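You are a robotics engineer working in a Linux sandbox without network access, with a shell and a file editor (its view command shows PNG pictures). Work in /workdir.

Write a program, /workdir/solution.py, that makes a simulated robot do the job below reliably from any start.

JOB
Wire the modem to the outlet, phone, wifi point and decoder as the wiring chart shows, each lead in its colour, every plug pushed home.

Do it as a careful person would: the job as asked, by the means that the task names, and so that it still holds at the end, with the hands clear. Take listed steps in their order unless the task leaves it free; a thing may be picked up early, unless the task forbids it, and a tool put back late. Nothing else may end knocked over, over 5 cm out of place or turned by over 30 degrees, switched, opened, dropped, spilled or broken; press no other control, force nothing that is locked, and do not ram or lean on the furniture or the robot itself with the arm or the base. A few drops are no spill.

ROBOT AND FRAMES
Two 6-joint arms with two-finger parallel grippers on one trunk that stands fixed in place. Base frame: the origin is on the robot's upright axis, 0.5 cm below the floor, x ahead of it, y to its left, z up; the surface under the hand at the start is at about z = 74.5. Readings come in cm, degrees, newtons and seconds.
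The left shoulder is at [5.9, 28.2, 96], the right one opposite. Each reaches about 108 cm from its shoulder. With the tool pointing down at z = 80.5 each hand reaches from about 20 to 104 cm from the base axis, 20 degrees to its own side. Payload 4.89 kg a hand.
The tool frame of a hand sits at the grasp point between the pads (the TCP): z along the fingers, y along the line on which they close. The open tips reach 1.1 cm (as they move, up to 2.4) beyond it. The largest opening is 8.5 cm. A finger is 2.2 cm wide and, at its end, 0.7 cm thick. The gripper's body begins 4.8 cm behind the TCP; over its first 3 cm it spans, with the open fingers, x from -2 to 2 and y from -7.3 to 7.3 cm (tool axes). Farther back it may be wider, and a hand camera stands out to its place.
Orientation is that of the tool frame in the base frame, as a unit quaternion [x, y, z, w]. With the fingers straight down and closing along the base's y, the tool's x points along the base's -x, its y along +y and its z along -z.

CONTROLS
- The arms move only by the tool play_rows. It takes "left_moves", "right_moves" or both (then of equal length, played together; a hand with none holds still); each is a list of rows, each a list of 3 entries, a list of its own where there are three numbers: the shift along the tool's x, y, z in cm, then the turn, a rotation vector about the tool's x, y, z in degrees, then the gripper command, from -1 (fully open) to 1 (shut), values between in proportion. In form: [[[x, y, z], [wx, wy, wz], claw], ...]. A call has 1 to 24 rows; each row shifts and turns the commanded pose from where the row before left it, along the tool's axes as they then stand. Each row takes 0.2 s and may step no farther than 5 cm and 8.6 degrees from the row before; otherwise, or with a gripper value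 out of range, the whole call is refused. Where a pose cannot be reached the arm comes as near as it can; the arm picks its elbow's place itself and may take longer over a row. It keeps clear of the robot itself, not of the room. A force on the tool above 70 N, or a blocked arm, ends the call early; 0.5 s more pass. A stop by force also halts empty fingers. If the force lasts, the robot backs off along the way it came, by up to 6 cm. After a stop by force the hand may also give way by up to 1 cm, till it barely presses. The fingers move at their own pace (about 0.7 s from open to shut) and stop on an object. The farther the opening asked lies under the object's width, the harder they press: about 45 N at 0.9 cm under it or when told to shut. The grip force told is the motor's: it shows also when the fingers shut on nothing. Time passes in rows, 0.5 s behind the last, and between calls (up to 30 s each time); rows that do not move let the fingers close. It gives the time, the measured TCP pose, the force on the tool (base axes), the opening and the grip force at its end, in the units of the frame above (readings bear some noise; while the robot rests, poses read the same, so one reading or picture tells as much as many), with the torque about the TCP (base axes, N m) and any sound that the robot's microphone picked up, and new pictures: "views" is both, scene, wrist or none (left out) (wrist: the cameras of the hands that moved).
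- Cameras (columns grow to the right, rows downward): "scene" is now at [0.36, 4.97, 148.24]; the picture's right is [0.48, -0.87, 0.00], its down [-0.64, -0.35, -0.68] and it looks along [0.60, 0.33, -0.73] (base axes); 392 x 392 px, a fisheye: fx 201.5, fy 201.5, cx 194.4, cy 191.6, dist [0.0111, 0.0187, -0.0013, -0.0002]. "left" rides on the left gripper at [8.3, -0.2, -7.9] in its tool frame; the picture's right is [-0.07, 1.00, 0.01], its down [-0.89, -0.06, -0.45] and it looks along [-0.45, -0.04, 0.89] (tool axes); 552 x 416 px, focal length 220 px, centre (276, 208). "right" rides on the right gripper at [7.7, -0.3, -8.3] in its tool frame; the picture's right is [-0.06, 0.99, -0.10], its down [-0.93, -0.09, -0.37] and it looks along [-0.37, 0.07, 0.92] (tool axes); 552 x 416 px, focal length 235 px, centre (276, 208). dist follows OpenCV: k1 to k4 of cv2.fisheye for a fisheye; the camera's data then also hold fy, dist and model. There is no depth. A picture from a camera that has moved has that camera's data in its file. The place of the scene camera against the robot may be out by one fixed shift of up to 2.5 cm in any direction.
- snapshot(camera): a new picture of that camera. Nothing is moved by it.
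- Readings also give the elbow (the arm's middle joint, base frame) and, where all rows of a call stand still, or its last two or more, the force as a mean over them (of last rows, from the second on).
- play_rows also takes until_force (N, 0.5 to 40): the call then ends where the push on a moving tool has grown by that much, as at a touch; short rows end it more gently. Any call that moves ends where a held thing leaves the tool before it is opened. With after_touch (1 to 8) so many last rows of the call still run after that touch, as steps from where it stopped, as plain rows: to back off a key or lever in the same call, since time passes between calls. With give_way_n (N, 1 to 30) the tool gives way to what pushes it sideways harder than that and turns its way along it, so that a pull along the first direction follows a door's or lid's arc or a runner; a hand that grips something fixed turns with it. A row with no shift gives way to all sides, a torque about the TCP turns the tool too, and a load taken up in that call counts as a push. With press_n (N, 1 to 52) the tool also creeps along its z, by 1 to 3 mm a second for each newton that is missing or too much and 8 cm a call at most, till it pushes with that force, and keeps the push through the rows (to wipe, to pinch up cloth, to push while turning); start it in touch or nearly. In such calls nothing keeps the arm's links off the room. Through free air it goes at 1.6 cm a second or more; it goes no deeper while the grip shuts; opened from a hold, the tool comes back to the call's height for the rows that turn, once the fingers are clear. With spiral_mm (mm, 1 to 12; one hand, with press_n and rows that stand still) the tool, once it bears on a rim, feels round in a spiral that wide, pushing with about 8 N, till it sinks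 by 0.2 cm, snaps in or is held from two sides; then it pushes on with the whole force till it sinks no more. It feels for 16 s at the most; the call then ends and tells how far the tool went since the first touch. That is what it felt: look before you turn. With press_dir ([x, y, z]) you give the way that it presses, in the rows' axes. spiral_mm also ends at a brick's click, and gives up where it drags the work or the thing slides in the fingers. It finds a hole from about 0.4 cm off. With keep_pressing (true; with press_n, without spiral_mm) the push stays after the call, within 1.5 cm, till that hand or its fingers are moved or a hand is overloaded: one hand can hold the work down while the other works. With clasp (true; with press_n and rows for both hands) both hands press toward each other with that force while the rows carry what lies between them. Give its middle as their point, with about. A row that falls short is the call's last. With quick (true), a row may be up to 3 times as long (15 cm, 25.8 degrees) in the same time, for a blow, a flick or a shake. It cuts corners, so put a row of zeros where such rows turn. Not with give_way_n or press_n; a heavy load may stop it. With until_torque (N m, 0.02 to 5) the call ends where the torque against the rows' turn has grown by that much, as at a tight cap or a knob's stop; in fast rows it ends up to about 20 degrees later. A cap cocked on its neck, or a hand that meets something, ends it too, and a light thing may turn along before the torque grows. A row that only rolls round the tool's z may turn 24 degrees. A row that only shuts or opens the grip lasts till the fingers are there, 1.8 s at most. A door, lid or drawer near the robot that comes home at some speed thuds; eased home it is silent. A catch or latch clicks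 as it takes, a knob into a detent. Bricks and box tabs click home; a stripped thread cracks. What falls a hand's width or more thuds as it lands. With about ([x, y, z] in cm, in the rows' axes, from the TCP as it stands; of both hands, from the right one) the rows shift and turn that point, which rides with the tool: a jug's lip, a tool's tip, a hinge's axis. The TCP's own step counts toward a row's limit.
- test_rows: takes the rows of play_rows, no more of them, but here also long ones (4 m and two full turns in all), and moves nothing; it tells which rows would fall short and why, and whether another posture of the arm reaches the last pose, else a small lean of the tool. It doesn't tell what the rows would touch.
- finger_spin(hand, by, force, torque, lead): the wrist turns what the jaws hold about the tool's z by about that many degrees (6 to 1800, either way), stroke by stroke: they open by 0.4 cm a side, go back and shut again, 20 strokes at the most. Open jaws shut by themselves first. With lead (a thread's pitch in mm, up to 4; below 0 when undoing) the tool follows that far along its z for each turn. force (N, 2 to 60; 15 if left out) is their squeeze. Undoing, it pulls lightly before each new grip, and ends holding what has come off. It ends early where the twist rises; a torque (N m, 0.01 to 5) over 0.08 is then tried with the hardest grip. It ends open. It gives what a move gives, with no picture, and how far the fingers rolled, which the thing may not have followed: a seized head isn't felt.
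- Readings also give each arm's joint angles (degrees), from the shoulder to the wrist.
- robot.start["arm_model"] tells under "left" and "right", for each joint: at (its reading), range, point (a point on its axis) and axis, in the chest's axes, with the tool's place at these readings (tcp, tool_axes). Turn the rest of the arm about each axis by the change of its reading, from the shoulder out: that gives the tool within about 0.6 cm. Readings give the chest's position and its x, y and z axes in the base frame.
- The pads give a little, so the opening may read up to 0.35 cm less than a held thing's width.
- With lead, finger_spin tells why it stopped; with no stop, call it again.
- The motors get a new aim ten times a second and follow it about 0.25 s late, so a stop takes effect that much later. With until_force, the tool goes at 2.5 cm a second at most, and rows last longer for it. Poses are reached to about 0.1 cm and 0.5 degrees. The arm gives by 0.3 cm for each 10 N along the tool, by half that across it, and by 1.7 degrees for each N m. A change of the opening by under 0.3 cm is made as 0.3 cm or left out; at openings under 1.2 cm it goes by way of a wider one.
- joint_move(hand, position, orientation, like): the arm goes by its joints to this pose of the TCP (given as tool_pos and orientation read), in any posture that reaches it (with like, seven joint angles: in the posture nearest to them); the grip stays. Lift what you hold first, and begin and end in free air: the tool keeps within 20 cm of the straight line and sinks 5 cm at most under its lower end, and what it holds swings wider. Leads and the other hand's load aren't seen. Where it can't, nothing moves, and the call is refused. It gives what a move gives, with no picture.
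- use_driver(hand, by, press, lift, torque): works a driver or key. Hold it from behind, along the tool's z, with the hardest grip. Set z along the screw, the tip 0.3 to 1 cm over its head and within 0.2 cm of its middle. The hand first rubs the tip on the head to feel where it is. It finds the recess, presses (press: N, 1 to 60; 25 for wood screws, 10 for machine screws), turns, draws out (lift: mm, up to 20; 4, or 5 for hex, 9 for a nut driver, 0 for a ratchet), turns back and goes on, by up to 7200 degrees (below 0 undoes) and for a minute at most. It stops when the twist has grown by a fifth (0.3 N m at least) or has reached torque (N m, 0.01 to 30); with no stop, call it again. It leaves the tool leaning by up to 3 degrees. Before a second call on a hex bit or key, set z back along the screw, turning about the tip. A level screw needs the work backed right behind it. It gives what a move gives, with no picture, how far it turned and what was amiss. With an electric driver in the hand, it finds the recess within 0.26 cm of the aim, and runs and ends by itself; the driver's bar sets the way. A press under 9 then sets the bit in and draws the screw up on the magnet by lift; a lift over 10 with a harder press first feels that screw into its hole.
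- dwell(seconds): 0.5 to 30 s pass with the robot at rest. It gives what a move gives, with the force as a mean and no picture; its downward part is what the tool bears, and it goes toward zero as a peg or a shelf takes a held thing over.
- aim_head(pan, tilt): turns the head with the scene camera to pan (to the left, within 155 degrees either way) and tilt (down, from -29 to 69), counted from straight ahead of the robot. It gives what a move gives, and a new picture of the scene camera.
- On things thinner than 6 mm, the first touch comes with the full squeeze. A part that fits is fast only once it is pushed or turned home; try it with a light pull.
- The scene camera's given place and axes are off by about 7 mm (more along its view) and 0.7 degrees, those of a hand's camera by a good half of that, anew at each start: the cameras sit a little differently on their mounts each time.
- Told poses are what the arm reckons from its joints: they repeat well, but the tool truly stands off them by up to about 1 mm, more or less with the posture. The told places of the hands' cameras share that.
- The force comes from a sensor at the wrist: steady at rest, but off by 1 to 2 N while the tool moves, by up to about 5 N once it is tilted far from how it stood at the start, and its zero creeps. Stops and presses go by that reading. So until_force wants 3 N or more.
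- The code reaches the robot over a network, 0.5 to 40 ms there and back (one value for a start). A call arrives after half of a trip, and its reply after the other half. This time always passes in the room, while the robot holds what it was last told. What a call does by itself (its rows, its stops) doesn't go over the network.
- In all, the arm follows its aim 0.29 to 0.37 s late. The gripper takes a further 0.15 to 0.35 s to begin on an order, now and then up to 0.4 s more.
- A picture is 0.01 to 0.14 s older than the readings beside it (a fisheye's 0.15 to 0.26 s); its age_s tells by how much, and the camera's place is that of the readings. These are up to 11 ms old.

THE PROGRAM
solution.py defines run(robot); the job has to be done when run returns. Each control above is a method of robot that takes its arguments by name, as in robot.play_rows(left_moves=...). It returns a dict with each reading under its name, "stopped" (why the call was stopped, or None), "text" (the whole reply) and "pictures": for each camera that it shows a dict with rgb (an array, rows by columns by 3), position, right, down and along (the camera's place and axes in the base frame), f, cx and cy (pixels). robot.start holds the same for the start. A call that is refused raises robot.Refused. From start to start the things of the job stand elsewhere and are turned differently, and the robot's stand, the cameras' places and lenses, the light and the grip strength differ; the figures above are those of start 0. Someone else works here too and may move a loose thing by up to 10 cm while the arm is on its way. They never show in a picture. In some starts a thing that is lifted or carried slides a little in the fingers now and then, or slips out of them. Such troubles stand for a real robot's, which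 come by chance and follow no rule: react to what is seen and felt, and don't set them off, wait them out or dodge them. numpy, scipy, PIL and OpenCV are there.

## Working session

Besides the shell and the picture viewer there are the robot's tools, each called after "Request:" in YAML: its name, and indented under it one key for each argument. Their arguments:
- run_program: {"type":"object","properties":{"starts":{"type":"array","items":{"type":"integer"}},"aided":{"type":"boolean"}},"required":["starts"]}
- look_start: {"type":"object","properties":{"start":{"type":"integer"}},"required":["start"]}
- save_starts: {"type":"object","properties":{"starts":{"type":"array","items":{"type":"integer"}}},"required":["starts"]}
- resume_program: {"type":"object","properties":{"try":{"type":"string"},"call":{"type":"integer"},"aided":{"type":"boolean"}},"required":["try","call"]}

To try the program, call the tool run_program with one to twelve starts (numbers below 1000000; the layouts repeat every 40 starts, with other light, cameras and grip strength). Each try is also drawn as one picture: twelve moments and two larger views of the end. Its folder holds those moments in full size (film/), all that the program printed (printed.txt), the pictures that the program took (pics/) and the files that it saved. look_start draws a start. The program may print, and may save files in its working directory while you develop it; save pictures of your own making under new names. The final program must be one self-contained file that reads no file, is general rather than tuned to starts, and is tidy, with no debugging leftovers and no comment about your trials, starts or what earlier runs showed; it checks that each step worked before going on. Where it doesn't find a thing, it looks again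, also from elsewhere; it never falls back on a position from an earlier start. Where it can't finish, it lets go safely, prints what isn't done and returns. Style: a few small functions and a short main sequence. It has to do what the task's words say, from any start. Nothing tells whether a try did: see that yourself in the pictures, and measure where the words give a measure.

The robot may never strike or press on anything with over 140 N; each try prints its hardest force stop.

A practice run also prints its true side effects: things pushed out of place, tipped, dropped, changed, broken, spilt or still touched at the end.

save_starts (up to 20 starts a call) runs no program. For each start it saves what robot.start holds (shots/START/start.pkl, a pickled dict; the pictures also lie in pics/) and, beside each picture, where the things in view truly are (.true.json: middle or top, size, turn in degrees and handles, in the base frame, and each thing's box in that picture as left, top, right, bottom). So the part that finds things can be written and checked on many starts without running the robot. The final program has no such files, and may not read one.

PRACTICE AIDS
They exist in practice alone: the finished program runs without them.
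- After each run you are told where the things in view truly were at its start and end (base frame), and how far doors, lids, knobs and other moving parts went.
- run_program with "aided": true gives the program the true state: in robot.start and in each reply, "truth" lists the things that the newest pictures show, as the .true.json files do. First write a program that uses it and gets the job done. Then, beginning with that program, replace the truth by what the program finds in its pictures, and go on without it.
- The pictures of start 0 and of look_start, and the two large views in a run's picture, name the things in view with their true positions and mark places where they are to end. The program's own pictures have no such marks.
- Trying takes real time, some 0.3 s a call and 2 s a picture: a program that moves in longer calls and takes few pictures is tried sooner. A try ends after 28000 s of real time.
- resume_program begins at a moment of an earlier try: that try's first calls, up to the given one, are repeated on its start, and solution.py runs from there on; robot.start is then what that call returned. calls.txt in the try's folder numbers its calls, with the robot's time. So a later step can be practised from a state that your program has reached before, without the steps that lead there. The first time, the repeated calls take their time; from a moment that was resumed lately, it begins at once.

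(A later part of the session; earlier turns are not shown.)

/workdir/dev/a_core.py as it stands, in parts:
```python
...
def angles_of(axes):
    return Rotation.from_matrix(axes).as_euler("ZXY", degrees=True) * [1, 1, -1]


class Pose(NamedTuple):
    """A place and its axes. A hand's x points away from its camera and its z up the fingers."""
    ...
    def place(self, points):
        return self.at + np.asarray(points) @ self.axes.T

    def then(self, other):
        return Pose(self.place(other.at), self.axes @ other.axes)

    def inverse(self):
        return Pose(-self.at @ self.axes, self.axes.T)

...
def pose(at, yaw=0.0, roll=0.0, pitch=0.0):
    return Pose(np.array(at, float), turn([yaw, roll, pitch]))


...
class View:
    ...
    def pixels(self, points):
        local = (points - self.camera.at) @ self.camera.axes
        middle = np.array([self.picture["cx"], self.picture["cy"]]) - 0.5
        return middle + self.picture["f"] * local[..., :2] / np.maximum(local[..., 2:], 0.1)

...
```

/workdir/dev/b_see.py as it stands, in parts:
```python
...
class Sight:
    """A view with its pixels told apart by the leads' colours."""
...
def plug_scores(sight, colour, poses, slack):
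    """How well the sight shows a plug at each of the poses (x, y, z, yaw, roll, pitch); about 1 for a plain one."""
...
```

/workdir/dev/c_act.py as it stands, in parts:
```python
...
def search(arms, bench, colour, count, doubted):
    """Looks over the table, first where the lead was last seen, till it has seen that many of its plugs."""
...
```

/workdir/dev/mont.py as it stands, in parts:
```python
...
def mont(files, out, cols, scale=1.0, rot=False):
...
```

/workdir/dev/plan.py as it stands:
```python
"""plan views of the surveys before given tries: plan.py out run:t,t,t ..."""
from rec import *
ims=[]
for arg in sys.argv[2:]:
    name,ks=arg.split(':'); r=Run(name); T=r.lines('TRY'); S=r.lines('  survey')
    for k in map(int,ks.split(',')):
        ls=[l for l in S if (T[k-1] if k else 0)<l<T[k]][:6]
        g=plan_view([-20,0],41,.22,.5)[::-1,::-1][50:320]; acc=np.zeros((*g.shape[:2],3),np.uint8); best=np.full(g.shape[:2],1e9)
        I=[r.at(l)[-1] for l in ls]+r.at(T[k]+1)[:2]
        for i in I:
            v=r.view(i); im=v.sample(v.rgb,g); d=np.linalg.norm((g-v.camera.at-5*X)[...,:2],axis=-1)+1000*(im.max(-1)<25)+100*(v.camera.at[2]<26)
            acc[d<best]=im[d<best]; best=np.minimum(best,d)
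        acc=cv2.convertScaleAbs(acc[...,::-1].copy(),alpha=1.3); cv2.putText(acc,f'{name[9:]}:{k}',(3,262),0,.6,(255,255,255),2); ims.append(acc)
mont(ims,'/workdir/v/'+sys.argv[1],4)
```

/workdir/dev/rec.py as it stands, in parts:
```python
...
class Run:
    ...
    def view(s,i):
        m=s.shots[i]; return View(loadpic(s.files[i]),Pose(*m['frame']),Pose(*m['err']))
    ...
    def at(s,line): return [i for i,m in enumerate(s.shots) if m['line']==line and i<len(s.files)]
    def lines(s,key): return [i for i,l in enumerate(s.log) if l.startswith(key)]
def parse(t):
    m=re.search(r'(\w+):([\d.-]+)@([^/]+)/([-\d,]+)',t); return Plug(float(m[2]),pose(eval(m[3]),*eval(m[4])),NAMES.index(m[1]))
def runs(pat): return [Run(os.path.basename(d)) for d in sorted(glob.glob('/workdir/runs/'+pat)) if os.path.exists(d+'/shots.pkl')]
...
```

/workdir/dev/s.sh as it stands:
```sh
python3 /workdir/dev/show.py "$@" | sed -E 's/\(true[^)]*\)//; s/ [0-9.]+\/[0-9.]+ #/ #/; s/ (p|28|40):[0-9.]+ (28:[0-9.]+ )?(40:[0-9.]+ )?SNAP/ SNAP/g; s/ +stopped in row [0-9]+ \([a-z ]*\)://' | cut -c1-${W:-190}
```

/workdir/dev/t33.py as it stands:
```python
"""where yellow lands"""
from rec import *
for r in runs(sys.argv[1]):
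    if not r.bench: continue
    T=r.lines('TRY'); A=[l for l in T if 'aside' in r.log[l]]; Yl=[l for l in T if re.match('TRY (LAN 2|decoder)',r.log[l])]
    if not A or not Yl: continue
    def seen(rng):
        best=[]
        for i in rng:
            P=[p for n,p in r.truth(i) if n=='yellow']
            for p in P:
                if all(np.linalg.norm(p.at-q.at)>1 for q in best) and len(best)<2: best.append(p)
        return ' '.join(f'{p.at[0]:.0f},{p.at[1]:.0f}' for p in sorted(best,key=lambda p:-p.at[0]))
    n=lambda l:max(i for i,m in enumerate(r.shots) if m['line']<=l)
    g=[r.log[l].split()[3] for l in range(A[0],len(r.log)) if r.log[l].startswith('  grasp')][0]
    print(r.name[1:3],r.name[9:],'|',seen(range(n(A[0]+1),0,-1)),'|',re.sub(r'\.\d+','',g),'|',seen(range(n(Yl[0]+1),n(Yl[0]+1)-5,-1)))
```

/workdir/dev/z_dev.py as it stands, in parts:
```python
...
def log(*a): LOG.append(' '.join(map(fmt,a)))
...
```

Request:
run_program:
  starts: [51,52,53,55,56,57,58,59,60,61,62,63]
  aided: true

```text
start 51: the program ran to its end; ended at 732 s after 318 calls; force stops 0; side effects: none; picture: runs/021_start51/film.png
truly, at the start (base frame, cm): grey lead middle [72.2, -23.1, 75.3]; grey plug middle [71.6, -8.5, 75.3], turned -7.0 degrees; grey plug middle [76.0, -9.0, 75.3], turned -7.0 degrees; green lead middle [61.8, 12.3, 75.0]; green plug middle [57.1, -0.5, 75.3], turned -170.0 degrees; green plug middle [63.0, -3.0, 75.3], turned -172.0 degrees; blue lead middle [73.7, -42.9, 74.9]; blue plug middle [71.4, -29.5, 75.3], turned -9.0 degrees; blue plug middle [74.7, -27.8, 75.3], turned 0.0 degrees; yellow lead middle [85.5, 28.4, 74.9]; yellow plug middle [79.5, 15.1, 75.3], turned 161.0 degrees; yellow plug middle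 [84.3, 13.8, 75.3], turned 170.0 degrees
truly, at the end (base frame, cm): grey lead middle [72.1, 13.4, 76.2]; grey plug middle [86.5, 26.4, 78.0], turned -97.0 degrees; green lead middle [70.3, 5.5, 76.2]; green plug middle [84.8, 12.4, 78.0], turned -97.0 degrees; blue lead middle [68.3, -26.5, 76.2]; blue plug middle [77.0, -45.0, 78.0], turned -98.0 degrees; yellow lead middle [66.3, -20.6, 76.2]; yellow plug middle [79.1, -30.2, 78.0], turned -98.0 degrees; yellow plug middle [81.2, -14.7, 78.0], turned -97.0 degrees
All eight plugs are home.
truly wifi point tries 10

start 52: the program ran to its end; ended at 1154 s after 478 calls; force stops 0; side effects: none; picture: runs/021_start52/film.png
truly, at the start (base frame, cm): grey lead middle [80.7, -9.9, 75.2]; grey plug middle [74.2, 4.1, 75.5], turned 45.0 degrees; grey plug middle [75.3, -1.0, 75.4], turned 74.0 degrees; green lead middle [49.6, 40.4, 75.0]; green plug middle [56.1, 26.5, 75.4], turned -147.0 degrees; green plug middle [57.8, 29.6, 75.4], turned -163.0 degrees; blue lead middle [66.8, -0.3, 75.0]; blue plug middle [57.9, 11.4, 75.4], turned 22.0 degrees; blue plug middle [65.8, 15.2, 75.4], turned 12.0 degrees; yellow lead middle [59.0, 43.9, 75.0]; yellow plug middle [64.2, 28.9, 75.4], turned -137.0 degrees; yellow plug middle [73.4, 38.0, 75.4], turned -130.0 degrees
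truly, at the end (base frame, cm): grey lead middle [68.9, 39.0, 76.3]; grey plug middle [79.3, 54.2, 78.3], turned -81.0 degrees; grey plug middle [83.1, 25.3, 78.3], turned -83.0 degrees; green lead middle [72.2, 23.2, 77.1]; green plug middle [83.6, 21.1, 78.3], turned -80.0 degrees; green plug middle [81.1, 40.3, 78.3], turned -81.0 degrees; blue lead middle [75.5, 0.4, 77.2]; blue plug middle [88.5, -17.1, 78.3], turned 96.0 degrees; blue plug middle [84.1, 17.0, 78.3], turned -83.0 degrees; yellow lead middle [72.5, 2.9, 76.5]; yellow plug middle [84.7, 12.9, 78.3], turned -82.0 degrees
All eight plugs are home.
truly - tries 18

start 53: the program ran to its end; ended at 1146 s after 486 calls; force stops 0; side effects: none; picture: runs/021_start53/film.png
truly, at the start (base frame, cm): grey lead middle [62.7, -30.8, 73.5]; grey plug middle [69.2, -17.0, 73.7], turned -36.0 degrees; grey plug middle [73.7, -21.5, 73.7], turned -31.0 degrees; green lead middle [58.5, 26.3, 73.3]; green plug middle [59.1, 11.0, 73.7], turned -165.0 degrees; green plug middle [62.5, 13.3, 73.7], turned 179.0 degrees; blue lead middle [62.1, -17.2, 73.3]; blue plug middle [54.4, -4.7, 73.7], turned 31.0 degrees; blue plug middle [59.1, -3.1, 73.7], turned 20.0 degrees; yellow lead middle [74.1, 2.4, 73.3]; yellow plug middle [63.0, -6.3, 73.7], turned 143.0 degrees; yellow plug middle [67.4, -11.6, 73.7], turned 138.0 degrees
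truly, at the end (base frame, cm): grey lead middle [73.3, 12.7, 75.8]; grey plug middle [78.5, 1.2, 76.4], turned -101.0 degrees; grey plug middle [83.5, 30.2, 76.4], turned -97.0 degrees; green lead middle [66.7, 10.6, 74.4]; green plug middle [81.2, 16.4, 76.4], turned -99.0 degrees; blue lead middle [63.4, -21.7, 74.6]; blue plug middle [71.3, -40.7, 76.4], turned -101.0 degrees; yellow lead middle [62.5, -16.6, 75.0]; yellow plug middle [73.9, -25.9, 76.5], turned -101.0 degrees
All eight plugs are home.
truly - tries 17

start 55: the program ran to its end; ended at 881 s after 379 calls; force stops 0; side effects: none; picture: runs/021_start55/film.png
truly, at the start (base frame, cm): grey lead middle [87.3, -20.2, 75.1]; grey plug middle [76.6, -10.4, 75.4], turned 41.0 degrees; grey plug middle [85.0, -4.3, 75.4], turned 22.0 degrees; green lead middle [66.8, 12.4, 75.3]; green plug middle [59.9, -0.5, 75.5], turned 163.0 degrees; green plug middle [64.2, -2.0, 75.4], turned 157.0 degrees; blue lead middle [73.2, -23.8, 75.1]; blue plug middle [68.7, -10.0, 75.4], turned 9.0 degrees; blue plug middle [74.0, -8.9, 75.4], turned 3.0 degrees; yellow lead middle [65.5, 13.5, 75.3]; yellow plug middle [72.3, 0.5, 75.5], turned -145.0 degrees; yellow plug middle [76.3, 3.4, 75.4], turned -136.0 degrees
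truly, at the end (base frame, cm): grey lead middle [69.8, 19.2, 76.3]; grey plug middle [78.8, 35.8, 78.2], turned -78.0 degrees; green lead middle [70.4, 9.8, 76.4]; blue lead middle [79.3, -20.1, 76.4]; blue plug middle [93.9, -34.6, 78.2], turned -78.0 degrees; yellow lead middle [75.4, -15.0, 76.4]; yellow plug middle [90.8, -19.9, 78.2], turned -78.0 degrees
All eight plugs are home.
truly - tries 13

start 56: the program ran to its end; ended at 854 s after 369 calls; force stops 0; side effects: none; picture: runs/021_start56/film.png
truly, at the start (base frame, cm): grey lead middle [61.5, -10.9, 75.1]; grey plug middle [67.2, 2.4, 75.3], turned -30.0 degrees; grey plug middle [70.0, 1.0, 75.3], turned -27.0 degrees; green lead middle [55.2, 35.6, 75.0]; green plug middle [47.9, 22.5, 75.3], turned 155.0 degrees; green plug middle [57.9, 20.7, 75.3], turned -161.0 degrees; blue lead middle [61.6, -12.1, 75.2]; blue plug middle [55.8, 1.3, 75.3], turned 15.0 degrees; blue plug middle [60.0, 2.4, 75.4], turned 16.0 degrees; yellow lead middle [63.8, 26.0, 75.1]; yellow plug middle [60.4, 11.8, 75.3], turned 177.0 degrees; yellow plug middle [63.7, 12.2, 75.3], turned -166.0 degrees
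truly, at the end (base frame, cm): grey lead middle [60.7, 37.2, 76.7]; grey plug middle [70.6, 52.9, 78.0], turned -81.0 degrees; grey plug middle [75.0, 23.7, 78.0], turned -83.0 degrees; green lead middle [60.6, 28.7, 76.6]; green plug middle [75.6, 19.8, 78.0], turned -82.0 degrees; green plug middle [72.7, 39.1, 78.0], turned -81.0 degrees; blue lead middle [67.5, -2.9, 76.2]; blue plug middle [76.2, 15.8, 78.0], turned -81.0 degrees; blue plug middle [81.0, -18.3, 78.0], turned -82.0 degrees; yellow lead middle [64.0, 4.3, 76.3]; yellow plug middle [79.0, -3.5, 78.0], turned -82.0 degrees; yellow plug middle [76.7, 11.9, 78.0], turned -82.0 degrees
All eight plugs are home.
truly - tries 12

start 57: the program ran to its end; ended at 867 s after 381 calls; force stops 0; side effects: none; picture: runs/021_start57/film.png
truly, at the start (base frame, cm): grey lead middle [70.9, -9.8, 73.5]; grey plug middle [63.3, 2.9, 73.9], turned 20.0 degrees; grey plug middle [70.9, 5.4, 73.9], turned 10.0 degrees; green lead middle [56.5, 24.5, 73.6]; green plug middle [58.3, 11.0, 73.9], turned -174.0 degrees; green plug middle [64.7, 11.4, 73.9], turned -134.0 degrees; blue lead middle [61.5, -15.9, 73.5]; blue plug middle [56.7, -2.0, 73.9], turned 11.0 degrees; blue plug middle [61.0, -1.2, 73.9], turned 11.0 degrees; yellow lead middle [59.3, 32.0, 73.6]; yellow plug middle [59.9, 17.3, 73.9], turned -173.0 degrees; yellow plug middle [64.7, 18.2, 73.9], turned -162.0 degrees
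truly, at the end (base frame, cm): grey lead middle [66.9, 33.8, 76.5]; grey plug middle [72.5, 48.4, 76.8], turned -83.0 degrees; grey plug middle [75.8, 19.4, 76.8], turned -86.0 degrees; green lead middle [64.5, 27.5, 76.6]; green plug middle [76.3, 15.2, 76.8], turned 96.0 degrees; blue lead middle [67.4, -7.2, 74.9]; blue plug middle [76.7, 11.2, 76.8], turned -83.0 degrees; blue plug middle [80.5, -23.1, 76.8], turned -85.0 degrees; yellow lead middle [64.0, -2.0, 74.9]; yellow plug middle [77.2, 7.0, 76.8], turned -83.0 degrees
All eight plugs are home.
truly - tries 11

start 58: the program ran to its end; ended at 844 s after 367 calls; force stops 0; side effects: none; picture: runs/021_start58/film.png
truly, at the start (base frame, cm): grey lead middle [81.1, 7.1, 74.1]; grey plug middle [72.4, 18.1, 74.5], turned 43.0 degrees; grey plug middle [75.6, 21.1, 74.5], turned 43.0 degrees; green lead middle [45.4, 46.0, 74.1]; green plug middle [49.5, 31.6, 74.5], turned -157.0 degrees; green plug middle [57.0, 36.2, 74.5], turned -135.0 degrees; blue lead middle [71.5, -10.5, 74.2]; blue plug middle [70.7, 4.4, 74.6], turned 3.0 degrees; blue plug middle [68.5, 3.1, 74.5], turned 17.0 degrees; yellow lead middle [68.9, 38.5, 74.1]; yellow plug middle [59.9, 26.4, 74.5], turned 146.0 degrees; yellow plug middle [67.5, 23.7, 74.5], turned 157.0 degrees
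truly, at the end (base frame, cm): grey lead middle [62.4, 39.9, 75.4]; grey plug middle [70.8, 56.8, 77.3], turned -74.0 degrees; grey plug middle [78.2, 28.5, 77.3], turned -77.0 degrees; green lead middle [63.4, 31.1, 75.3]; green plug middle [79.2, 24.4, 77.4], turned -76.0 degrees; blue lead middle [73.7, 0.9, 75.5]; blue plug middle [80.3, 20.4, 77.3], turned -75.0 degrees; yellow lead middle [69.7, 5.2, 75.5]; yellow plug middle [81.3, 16.5, 77.3], turned -76.0 degrees
All eight plugs are home.
truly - tries 10

start 59: the program ran to its end; ended at 825 s after 358 calls; force stops 0; side effects: none; picture: runs/021_start59/film.png
truly, at the start (base frame, cm): grey lead middle [69.2, -47.4, 74.3]; grey plug middle [67.3, -33.6, 74.7], turned 31.0 degrees; grey plug middle [73.6, -33.3, 74.7], turned 1.0 degrees; green lead middle [75.0, -9.9, 74.4]; green plug middle [75.9, -22.5, 74.7], turned 170.0 degrees; green plug middle [78.3, -24.0, 74.7], turned 156.0 degrees; blue lead middle [60.0, -28.6, 74.3]; blue plug middle [63.1, -14.3, 74.7], turned -16.0 degrees; blue plug middle [67.1, -15.6, 74.7], turned -24.0 degrees; yellow lead middle [75.2, -2.1, 74.6]; yellow plug middle [72.8, -17.7, 74.8], turned 175.0 degrees; yellow plug middle [86.4, -13.0, 74.7], turned -136.0 degrees
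truly, at the end (base frame, cm): grey lead middle [76.1, -0.6, 75.5]; grey plug middle [90.8, 11.0, 77.5], turned -99.0 degrees; grey plug middle [85.4, -17.8, 77.5], turned -101.0 degrees; green lead middle [74.1, -13.1, 75.9]; green plug middle [84.6, -21.8, 77.5], turned -101.0 degrees; blue lead middle [69.8, -40.3, 75.5]; blue plug middle [83.8, -25.8, 77.5], turned -100.0 degrees; blue plug middle [77.3, -59.6, 77.5], turned -102.0 degrees; yellow lead middle [69.7, -35.1, 76.0]; yellow plug middle [80.1, -44.9, 77.5], turned -101.0 degrees; yellow plug middle [83.0, -29.8, 77.5], turned -101.0 degrees
All eight plugs are home.
truly - tries 11

start 60: the program ran to its end; ended at 824 s after 346 calls; force stops 0; side effects: none; picture: runs/021_start60/film.png
truly, at the start (base frame, cm): grey lead middle [54.3, -26.4, 74.1]; grey plug middle [65.0, -13.6, 74.3], turned -61.0 degrees; grey plug middle [70.1, -28.8, 74.3], turned -77.0 degrees; green lead middle [60.3, 1.2, 74.1]; green plug middle [67.9, -7.6, 74.3], turned 172.0 degrees; green plug middle [65.8, -9.3, 74.4], turned 159.0 degrees; blue lead middle [59.2, -19.2, 73.9]; blue plug middle [55.0, -5.1, 74.3], turned 8.0 degrees; blue plug middle [59.1, -4.5, 74.3], turned 11.0 degrees; yellow lead middle [61.9, 13.1, 73.9]; yellow plug middle [63.6, -1.9, 74.3], turned -156.0 degrees; yellow plug middle [69.5, 0.7, 74.3], turned -165.0 degrees
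truly, at the end (base frame, cm): grey lead middle [66.9, 15.1, 75.9]; grey plug middle [75.1, 30.0, 77.1], turned -87.0 degrees; grey plug middle [76.2, 0.7, 77.1], turned -89.0 degrees; green lead middle [65.4, 6.2, 75.6]; green plug middle [75.6, 16.0, 77.1], turned -89.0 degrees; blue lead middle [68.4, -25.1, 75.6]; blue plug middle [77.7, -41.9, 77.1], turned -89.0 degrees; yellow lead middle [62.8, -19.5, 75.4]; yellow plug middle [77.2, -27.0, 77.1], turned -88.0 degrees
All eight plugs are home.
truly - tries 12

start 61: the program ran to its end; ended at 721 s after 314 calls; force stops 0; side effects: none; picture: runs/021_start61/film.png
truly, at the start (base frame, cm): grey lead middle [67.6, 0.7, 74.5]; grey plug middle [72.7, 13.3, 74.4], turned -30.0 degrees; grey plug middle [74.7, 13.9, 74.4], turned -21.0 degrees; green lead middle [49.6, 38.6, 74.0]; green plug middle [51.9, 24.1, 74.4], turned -162.0 degrees; green plug middle [58.6, 26.5, 74.4], turned -143.0 degrees; blue lead middle [75.1, -4.7, 74.0]; blue plug middle [62.8, 3.4, 74.4], turned 48.0 degrees; blue plug middle [65.8, 6.7, 74.4], turned 48.0 degrees; yellow lead middle [59.2, 45.8, 74.0]; yellow plug middle [63.1, 31.5, 74.4], turned -153.0 degrees; yellow plug middle [69.7, 35.0, 74.4], turned -141.0 degrees
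truly, at the end (base frame, cm): grey lead middle [65.3, 48.2, 76.1]; grey plug middle [69.5, 61.1, 77.2], turned -76.0 degrees; grey plug middle [76.6, 32.7, 77.2], turned -78.0 degrees; green lead middle [61.8, 35.3, 75.5]; green plug middle [77.6, 28.6, 77.2], turned -76.0 degrees; green plug middle [72.9, 47.5, 77.2], turned -76.0 degrees; blue lead middle [71.8, 5.2, 75.4]; blue plug middle [78.6, 24.6, 77.2], turned -76.0 degrees; yellow lead middle [67.7, 10.3, 75.4]; yellow plug middle [83.3, 5.8, 77.2], turned -77.0 degrees; yellow plug middle [79.6, 20.7, 77.2], turned -76.0 degrees
All eight plugs are home.
truly - tries 9

start 62: the program ran to its end; ended at 846 s after 376 calls; force stops 0; side effects: none; picture: runs/021_start62/film.png
truly, at the start (base frame, cm): grey lead middle [72.3, -18.6, 75.1]; grey plug middle [61.3, -4.3, 75.5], turned 29.0 degrees; grey plug middle [87.6, -8.7, 75.5], turned -50.0 degrees; green lead middle [57.9, 28.2, 75.1]; green plug middle [54.9, 13.4, 75.5], turned 178.0 degrees; green plug middle [60.1, 14.4, 75.5], turned 172.0 degrees; blue lead middle [56.0, -7.5, 75.3]; blue plug middle [62.5, 6.4, 75.5], turned -22.0 degrees; blue plug middle [59.9, 4.7, 75.5], turned -9.0 degrees; yellow lead middle [73.2, 16.7, 75.1]; yellow plug middle [78.4, 3.1, 75.5], turned -146.0 degrees; yellow plug middle [81.9, 5.1, 75.5], turned -151.0 degrees
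truly, at the end (base frame, cm): grey lead middle [72.5, 23.9, 76.8]; grey plug middle [82.3, 38.8, 78.2], turned 91.0 degrees; grey plug middle [82.8, 9.2, 78.2], turned 90.0 degrees; green lead middle [69.0, 15.1, 76.5]; green plug middle [82.8, 5.3, 78.2], turned -90.0 degrees; green plug middle [82.6, 24.8, 78.2], turned -89.0 degrees; blue lead middle [74.3, -16.0, 76.5]; blue plug middle [83.1, -33.1, 78.2], turned -90.0 degrees; blue plug middle [82.8, 1.4, 78.2], turned -89.0 degrees; yellow lead middle [70.0, -10.7, 76.3]; yellow plug middle [82.9, -2.6, 78.2], turned -89.0 degrees
All eight plugs are home.
truly wifi point tries 14

start 63: the program ran to its end; ended at 893 s after 376 calls; force stops 0; side effects: none; picture: runs/021_start63/film.png
truly, at the start (base frame, cm): grey lead middle [73.0, 19.3, 75.2]; grey plug middle [63.9, 25.7, 75.2], turned 68.0 degrees; grey plug middle [62.5, 28.8, 75.5], turned 3.0 degrees; green lead middle [57.9, 46.1, 74.9]; green plug middle [56.1, 31.5, 75.2], turned 180.0 degrees; green plug middle [60.3, 31.7, 75.2], turned -177.0 degrees; blue lead middle [76.7, 7.6, 74.8]; blue plug middle [64.7, 16.0, 75.2], turned 46.0 degrees; blue plug middle [67.8, 19.1, 75.2], turned 46.0 degrees; yellow lead middle [67.4, 41.9, 74.9]; yellow plug middle [76.0, 30.0, 75.2], turned -137.0 degrees; yellow plug middle [79.2, 33.1, 75.2], turned -134.0 degrees
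truly, at the end (base frame, cm): grey lead middle [69.8, 47.9, 76.5]; grey plug middle [74.2, 64.8, 77.9], turned -75.0 degrees; grey plug middle [81.8, 36.3, 77.9], turned -77.0 degrees; green lead middle [71.0, 36.1, 78.8]; green plug middle [82.8, 32.4, 77.9], turned 103.0 degrees; green plug middle [77.9, 51.2, 77.9], turned 105.0 degrees; blue lead middle [81.7, 11.3, 77.6]; blue plug middle [83.8, 28.5, 77.9], turned 105.0 degrees; yellow lead middle [75.4, 21.1, 78.6]; yellow plug middle [88.8, 9.6, 78.0], turned -76.0 degrees; yellow plug middle [84.9, 24.6, 77.9], turned -75.0 degrees
All eight plugs are home.
truly - tries 12
```

```bash
cd /workdir/dev; python3 t33.py '021_*' | cut -d'|' -f1,4 | tr '\n' ';'; echo; cd ..; for s in 52 53; do W=150 sh dev/s.sh 021_start$s | grep -v "body #[0-9]* op1.4[0-9]* SNAP$"; done; grep -c -E "SHORT|hooked" runs/02[01]*/log.txt | grep -v ":0"; grep -h -E "SHORT|hooked" runs/0{19,20,21}*/log.txt | cut -c1-170 | head -20; echo; grep -h -oE "thud|the held thing left" runs/0{19,20,21}*/log.txt | sort | uniq -c; cd dev; python3 plan.py a.png 020_start50:1,9 020_start47:9 020_start44:8 021_start63:6,10 021_start53:3,8
```

```text
21 51 | -35,-1 -38,-0;21 52 | -28,-18 -38,-18;21 53 | -21,-1 -35,-0;21 55 | -35,4 -39,5;21 56 | -32,-12 -38,-14;21 57 | -34,-13 -37,-13;21 58 | -40,-16 -43,-15;21 59 | -35,11 -41,11;21 60 | -36,3 -39,2;21 61 | -35,-20 -39,-21;21 62 | -29,-7 -31,-6;21 63 | -31,-16 -36,-12;
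0 s1 aside l cord #0 op0.35 !carry stopped -34.9,6.4,3.8/-84,0,5 F[ 0  0 -1] op0.3 the force on the tool cha
1 s4 outlet r 1.06@-12.2,-18.8,0.7/155 cov0.12 body-slide #1 op1.47 shift -11.9,-4.0,2.7/121,0,15
2 s1 DSL l 1.00@-10.0,-1.3,0.7/107 body #2 !blocked -9.6,-2.4,3.3/107,0,15 F[ 0 -1  1] op2.1 the force on the tool changed 
3 s1 DSL l 0.99@-10.0,-1.3,0.7/107 body-slide #3 op1.54 HELD 0.6,-0.0,-2.3/0,0,-15 true -1.6,-0.1,-1.6/3,1,-18 p:1.96 p:1.99 boo0.0 sock DSL 0.00@-1.1
4 s1 DSL l 0.95@-2.6,5.1,0.7/29 body #4 !blocked -3.6,4.6,3.9/29,0,15 F[-1 -1  2] op2.2 the force on the tool changed by sock DSL 0.00@-1.10F
5 s1 DSL l 0.94@-2.6,5.1,0.7/29 cord #5 op0.38 shift -26.6,0.6,2.6/1,0,5
10 s2 wifi point l 1.12@-14.4,13.0,0.7/88 body #10 op1.47 shift -19.4,-13.4,2.7/-110,0,15 !carry stopped -17.2,-3.0,7.2/-28,0,15 F[ 1  1 -1] op1.5 the
11 s1 wifi point l 1.23@-14.6,12.5,1.2/75,-13,5 body #11 op1.47 shift -18.5,-13.8,2.9/-92,0,15
12 s1 LAN 1 l 1.17@-13.9,-6.8,1.2/-68,-23,-9 body-slide #12 op1.92 SQUARE shift -26.8,-3.6,3.0/-131,0,15
13 s3 LAN 1 l 1.19@-27.7,-3.2,0.7/-85 body #13 op1.41 SQUARE rol0.8 reg1.47 SNAP
14 s2 wifi point l 1.14@-36.4,-9.6,0.7/-151 body #14 op1.54 shift -32.8,-21.0,2.7/-116,0,15
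15 s1 wifi point r 1.14@-33.2,-22.4,0.7/-117 body #15 op1.47 HELD 0.6,-0.0,-2.2/0,0,-15 true 0.6,-0.0,-2.2/180,0,15 SNAP
0 s1 aside l cord #0 op0.34
1 s4 DSL r 0.71@-2.0,-17.2,0.7/68 cord #1 op0.34 shift -9.7,-14.5,2.6/99,0,5
2 s1 DSL r 1.09@-11.3,-6.2,0.7/83 body-slide #2 op2.55
3 s1 DSL r 1.08@-12.2,-7.9,0.7/86 body-slide #3 op1.41 HELD 0.6,-0.0,-2.3/0,0,-15 true -0.5,-0.0,-2.0/0,0,-18 p:1.73 28:1.86 p:1.84 boo0.76 beh0.76 be
5 s3 phone l 0.96@-13.9,20.0,0.7/-47 cord #5 op0.46 shift -22.7,22.6,2.6/-92,0,5
6 s3 PHONE l 0.96@-14.5,19.6,2.4/-18,-7,-8 cov0.24 body #6 op0.42 shift -15.1,8.8,4.0/-51,0,30 !carry stopped -15.8,19.1,8.4/-23,1,30 F[4 4 0] op0.4 t
7 s3 phone l 0.85@-12.8,21.3,0.7/-9 body-slide #7 op1.44 HELD 0.6,-0.0,-2.3/0,0,-15 true 0.6,0.0,-2.1/1,0,-22 p:0.61 28:0.66 40:0.75 52:1.55 SNAP
8 s1 PHONE l 0.99@-8.9,11.4,0.7/-33 cov0.12 cord #8 op0.0
9 s1 PHONE l 0.89@-9.1,10.8,0.7/-32 body #9 op1.41 !carry stopped -9.4,2.7,7.3/0,0,15 F[1 3 0] op1.4 the force on the tool changed  !carry stopped -9.
10 s1 PHONE l 0.98@-4.5,8.4,0.7/-24 body #10 op1.41 !carry stopped -9.6,2.6,7.1/-1,1,15 F[3 3 0] op1.4 the force on the tool changed !carry stopped -9
11 s1 PHONE l 1.17@-12.6,2.1,1.3/-88,13,-6 body #11 op1.44 HELD 0.6,0.0,-2.3/0,0,-22 true 0.6,0.0,-2.5/0,0,-27 p:0.15 s:0.66 28:0.82 40:0.85 52:1.4 SN
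12 s3 wifi point r 1.08@-19.5,-1.4,0.7/123 cov0.39 cord #12 op0.65 shift -12.3,-2.1,2.6/93,0,5
15 s3 LAN 2 l 1.25@-21.4,-1.3,0.7/-52 body #15 op1.44 HELD 0.6,-0.0,-2.2/0,0,-15 true 0.6,-0.0,-2.1/-180,0,18 SNAP
16 s1 decoder r 1.18@-38.6,-4.9,0.7/-154 body #16 op1.94 SQUARE rol0.76 reg1.86 rol0.76 reg1.71 rol0.76 reg1.44 HELD 0.6,0.0,-2.3/0,0,-15 true 0.8,-0.
runs/021_start63/log.txt:2
  SHORT -6.48,0.42,17.84/-0,0,-0 -6.75,0.89,18.12/0,-0,0 F[0 0 0] op8.51  
  SHORT -6.48,-0.75,17.84/-0,0,-0 -7.09,0.31,17.74/0,0,0 F[-1  1  0] op8.51  
  SHORT -14.28,6.96,14.00/-158,-0,5 -14.90,6.90,14.31/-158,-0,5 F[1 1 0] op2.44  
  SHORT -9.18,3.60,13.70/-31,3,54 -9.79,2.90,13.99/-29,3,53 F[1 0 1] op8.52  
  SHORT -4.93,-1.71,17.80/3,1,24 -6.13,-0.95,17.10/-3,2,30 F[0 0 0] op8.52  

      6 the held thing left
      1 thud
```

View /workdir/v/a.png

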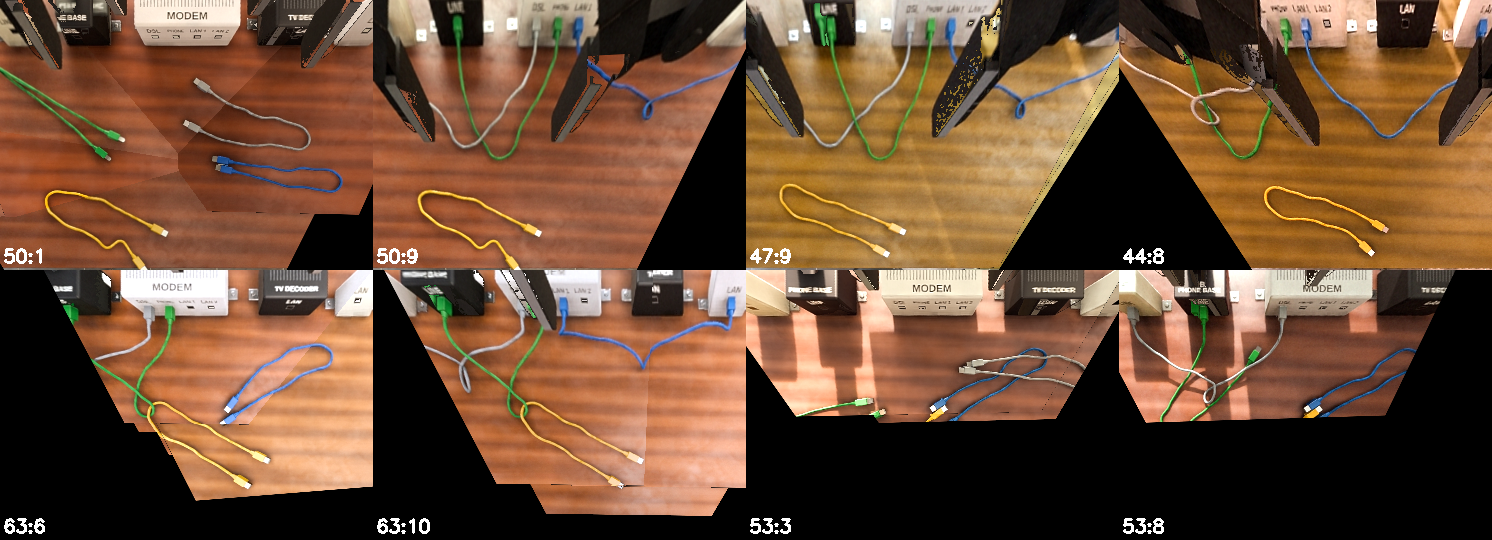

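```bash
cd /workdir/dev; cat > t35.py <<'E'
from rec import *
for r in runs('0[12]*_*'):
    if r.name<'016': continue
    for l in r.lines('  grasp'):
        w=r.log[l].split()
        if len(w)<7 or float(w[6])==0: continue
        nx=[x for x in r.log[l+1:l+5] if re.match('  (picture|gripped|blocked|in hand|shown)',x)]
        print(r.name[1:3],r.name[9:],w[4],w[6],'clut%.2f'%(float(w[2])-float(w[1])),nx[0].split()[1],nx[1].split()[0][:4],re.search(r'op[\d.]+',nx[1])[0],nx[2].split()[-1].split(',')[0] if len(nx)>2 else '',end=' | ')
E
python3 t35.py
```

```text
17 16 2.80 2.60 clut0.00 6 grip op1.45 -0.60 | 17 22 2.80 2.60 clut0.01 7 grip op1.4 -1.08 | 17 22 2.80 4.40 clut0.20 10 grip op0.0  | 17 22 2.80 4.40 clut0.00 11 grip op1.09  | 17 25 2.80 4.40 clut0.00 16 grip op1.48 0.67 | 17 28 2.80 4.40 clut0.00 10 grip op1.4 0.65 | 17 28 2.80 2.60 clut0.01 12 grip op1.45 0.35 | 17 29 2.80 2.60 clut0.05 20 grip op1.36 0.52 | 17 31 2.80 4.40 clut0.00 5 grip op1.4 0.41 | 17 31 2.10 2.60 clut0.04 7 grip op1.45 0.30 | 19 25 2.80 2.60 clut0.05 8 grip op1.48 0.05 | 19 27 2.80 4.40 clut0.01 7 grip op1.12 -2.36 | 19 36 2.80 4.40 clut0.00 3 grip op1.48 0.61 | 19 36 2.80 4.40 clut0.04 12 grip op0.0  | 19 36 2.80 2.60 clut0.31 13 grip op0.0  | 19 39 2.80 4.40 clut0.00 7 grip op1.49 -1.17 | 19 6 2.10 4.40 clut0.14 2 grip op1.44 -1.75 | 19 6 2.80 2.60 clut0.01 4 grip op1.41 -0.24 | 19 6 2.80 4.40 clut0.01 9 grip op1.44 -0.73 | 20 40 2.80 2.60 clut0.05 1 grip op1.49 -0.61 | 20 41 2.10 4.40 clut0.00 3 grip op1.45 0.30 | 20 41 2.80 4.40 clut0.00 6 grip op1.45 -1.38 | 20 42 2.80 2.60 clut0.01 10 grip op1.47 0.68 | 20 43 2.80 4.40 clut0.00 9 grip op1.4 -2.10 | 20 44 2.80 2.60 clut0.02 2 grip op1.44 0.47 | 20 45 2.80 4.40 clut0.09 4 grip op2.52  | 20 45 2.80 2.60 clut0.30 6 grip op1.45 0.59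 | 20 46 2.10 2.60 clut0.06 1 bloc op2.08  | 20 46 2.80 4.40 clut0.00 4 grip op1.4 -1.72 | 20 46 2.80 4.40 clut0.00 7 grip op1.43 -1.32 | 20 47 2.80 4.40 clut0.00 3 grip op1.45 0.69 | 20 47 2.80 4.40 clut0.12 7 grip op1.45 -0.58 | 20 49 2.80 2.60 clut0.00 3 grip op1.41 -0.31 | 20 50 2.10 2.60 clut0.07 3 grip op1.48 0.51 | 20 50 2.10 2.60 clut0.02 5 grip op1.48 0.55 | 20 74 2.80 2.60 clut0.00 3 grip op1.33 0.56 | 20 76 2.80 2.60 clut0.02 3 grip op1.5 0.68 | 21 52 2.80 2.60 clut0.10 1 grip op1.47  | 21 52 2.80 2.60 clut0.12 3 grip op1.54 -1.61 | 21 52 2.80 2.60 clut0.00 12 grip op1.92 -0.64 | 21 53 2.80 4.40 clut0.03 2 grip op2.55  | 21 53 2.80 2.60 clut0.14 3 grip op1.41 -0.53 | 21 53 2.80 4.40 clut0.00 7 grip op1.44 0.64 | 21 55 2.80 4.40 clut0.00 5 grip op1.44 -1.47 | 21 56 2.80 4.40 clut0.00 4 grip op1.39 0.68 | 21 56 2.80 2.60 clut0.01 6 grip op1.39 0.57 | 21 57 2.80 2.60 clut0.01 3 grip op1.48 0.02 | 21 57 2.10 2.60 clut0.04 8 grip op1.48 -1.22 | 21 58 2.80 2.60 clut0.04 5 grip op1.49 -0.12 | 21 59 2.80 2.60 clut0.00 6 grip op1.47 -0.45 | 21 61 2.80 4.40 clut0.00 1 grip op1.44 0.49 | 21 62 2.80 2.60 clut0.04 3 grip op1.4  | 21 62 2.80 4.40 clut0.00 8 grip op1.08  | 21 62 2.80 2.60 clut0.01 12 grip op1.4 0.20 | 
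```

```bash
cd /workdir/dev; cat > t36.py <<'E'
"""plug's place along the fingers from the hand's own picture"""
from rec import *
from multiprocessing import Pool
cv2.setNumThreads(1)
P=lambda t:pose(eval(t.split('/')[0]),*eval(t.split('/')[1]))
def job(name):
    r=Run(name); out=[]
    for l in r.lines('  in hand'):
        w=r.log[l].split()
        if w[-1]=='None': continue
        held,true=P(w[2]),P(w[3]); i=r.at(l)[-1]; colour=parse(r.log[max(k for k in r.lines('  close') if k<l)]).colour
        if np.linalg.norm(true.at)>5: continue
        r.bench.home=r.shots[i]['home']; s=Sight(r.view(i),r.bench); p=Pose(*r.shots[i]['hand']).then(held)
        sl=np.arange(-3,1,.1); sc=plug_scores(s,colour,np.array([[*p.place(x*X),*angles_of(p.axes)] for x in sl]),0.05)
        e=held.inverse().place(true.at)
        c=s.view.pixels(p.at).astype(int); im=s.view.rgb[c[1]-60:c[1]+60,c[0]-50:c[0]+50][::-1,::-1,::-1]
        out.append((sl[sc.argmax()],e[0],e[2],sc.max(),colour,name,im))
    return out
R=sum(Pool(2).map(job,[r.name for r in runs('0[12][901]_*') if r.name>'018']),[])
A=np.array([a[:5] for a in R]); d=A[:,0]-A[:,1]
for c in range(4): m=A[:,4]==c; print(NAMES[c],m.sum(),np.percentile(d[m],[0,2,10,50,90,98,100]),np.percentile(A[m,3],[0,10,50]))
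print(A[(A[:,1]<-.6)|(A[:,0]<-.6)][:,:2].T)
ims=[]
for k in list(np.argsort(-abs(d))[:14])+list(np.argsort(A[:,1])[:14]):
    im=R[k][-1].copy(); cv2.putText(im,f'{A[k,0]:.1f} t{A[k,1]:.1f}',(2,115),0,.4,(255,255,255)); ims.append(im)
mont(ims,'/workdir/v/a.png',14)
E
time python3 t36.py
```

```text
grey 74 [-3.05 -2.89 -1.85  0.79  0.91  1.01  1.08] [0.09 0.13 0.35]
green 71 [-2.   -1.22 -0.3   0.06  0.92  1.    1.06] [0.15 0.25 0.36]
blue 75 [-0.95 -0.32 -0.12  0.03  0.66  0.93  1.03] [0.23 0.34 0.52]
yellow 72 [-1.88 -0.69  0.08  0.84  0.96  1.02  1.03] [0.22 0.36 0.48]
[[-2.6  -0.7  -0.9  -0.7  -0.9  -3.   -2.   -1.8  -2.   -1.2  -1.4  -2.3  -1.4  -2.1  -3.   -0.9  -3.   -0.9  -1.5  -2.7  -1.9  -2.4  -2.2  -0.9  -1.4  -0.9  -2.3  -2.2  -1.3  -2.3  -2.9  -1.4
  -2.   -0.6  -1.2  -1.   -2.6 ]
 [-0.05 -0.58 -0.09 -0.04 -1.22  0.05  0.   -1.79 -2.52 -0.87 -1.41 -0.03 -1.34 -2.01 -0.08  0.05 -2.77 -0.02  0.03 -0.05 -0.02 -2.42 -2.   -0.02 -1.09 -0.82 -0.01 -2.32 -1.15 -2.15 -0.03 -0.65
  -1.93 -0.73 -1.1   0.02 -0.01]]
real	0m27.768s
user	0m48.276s
sys	0m2.141s
```

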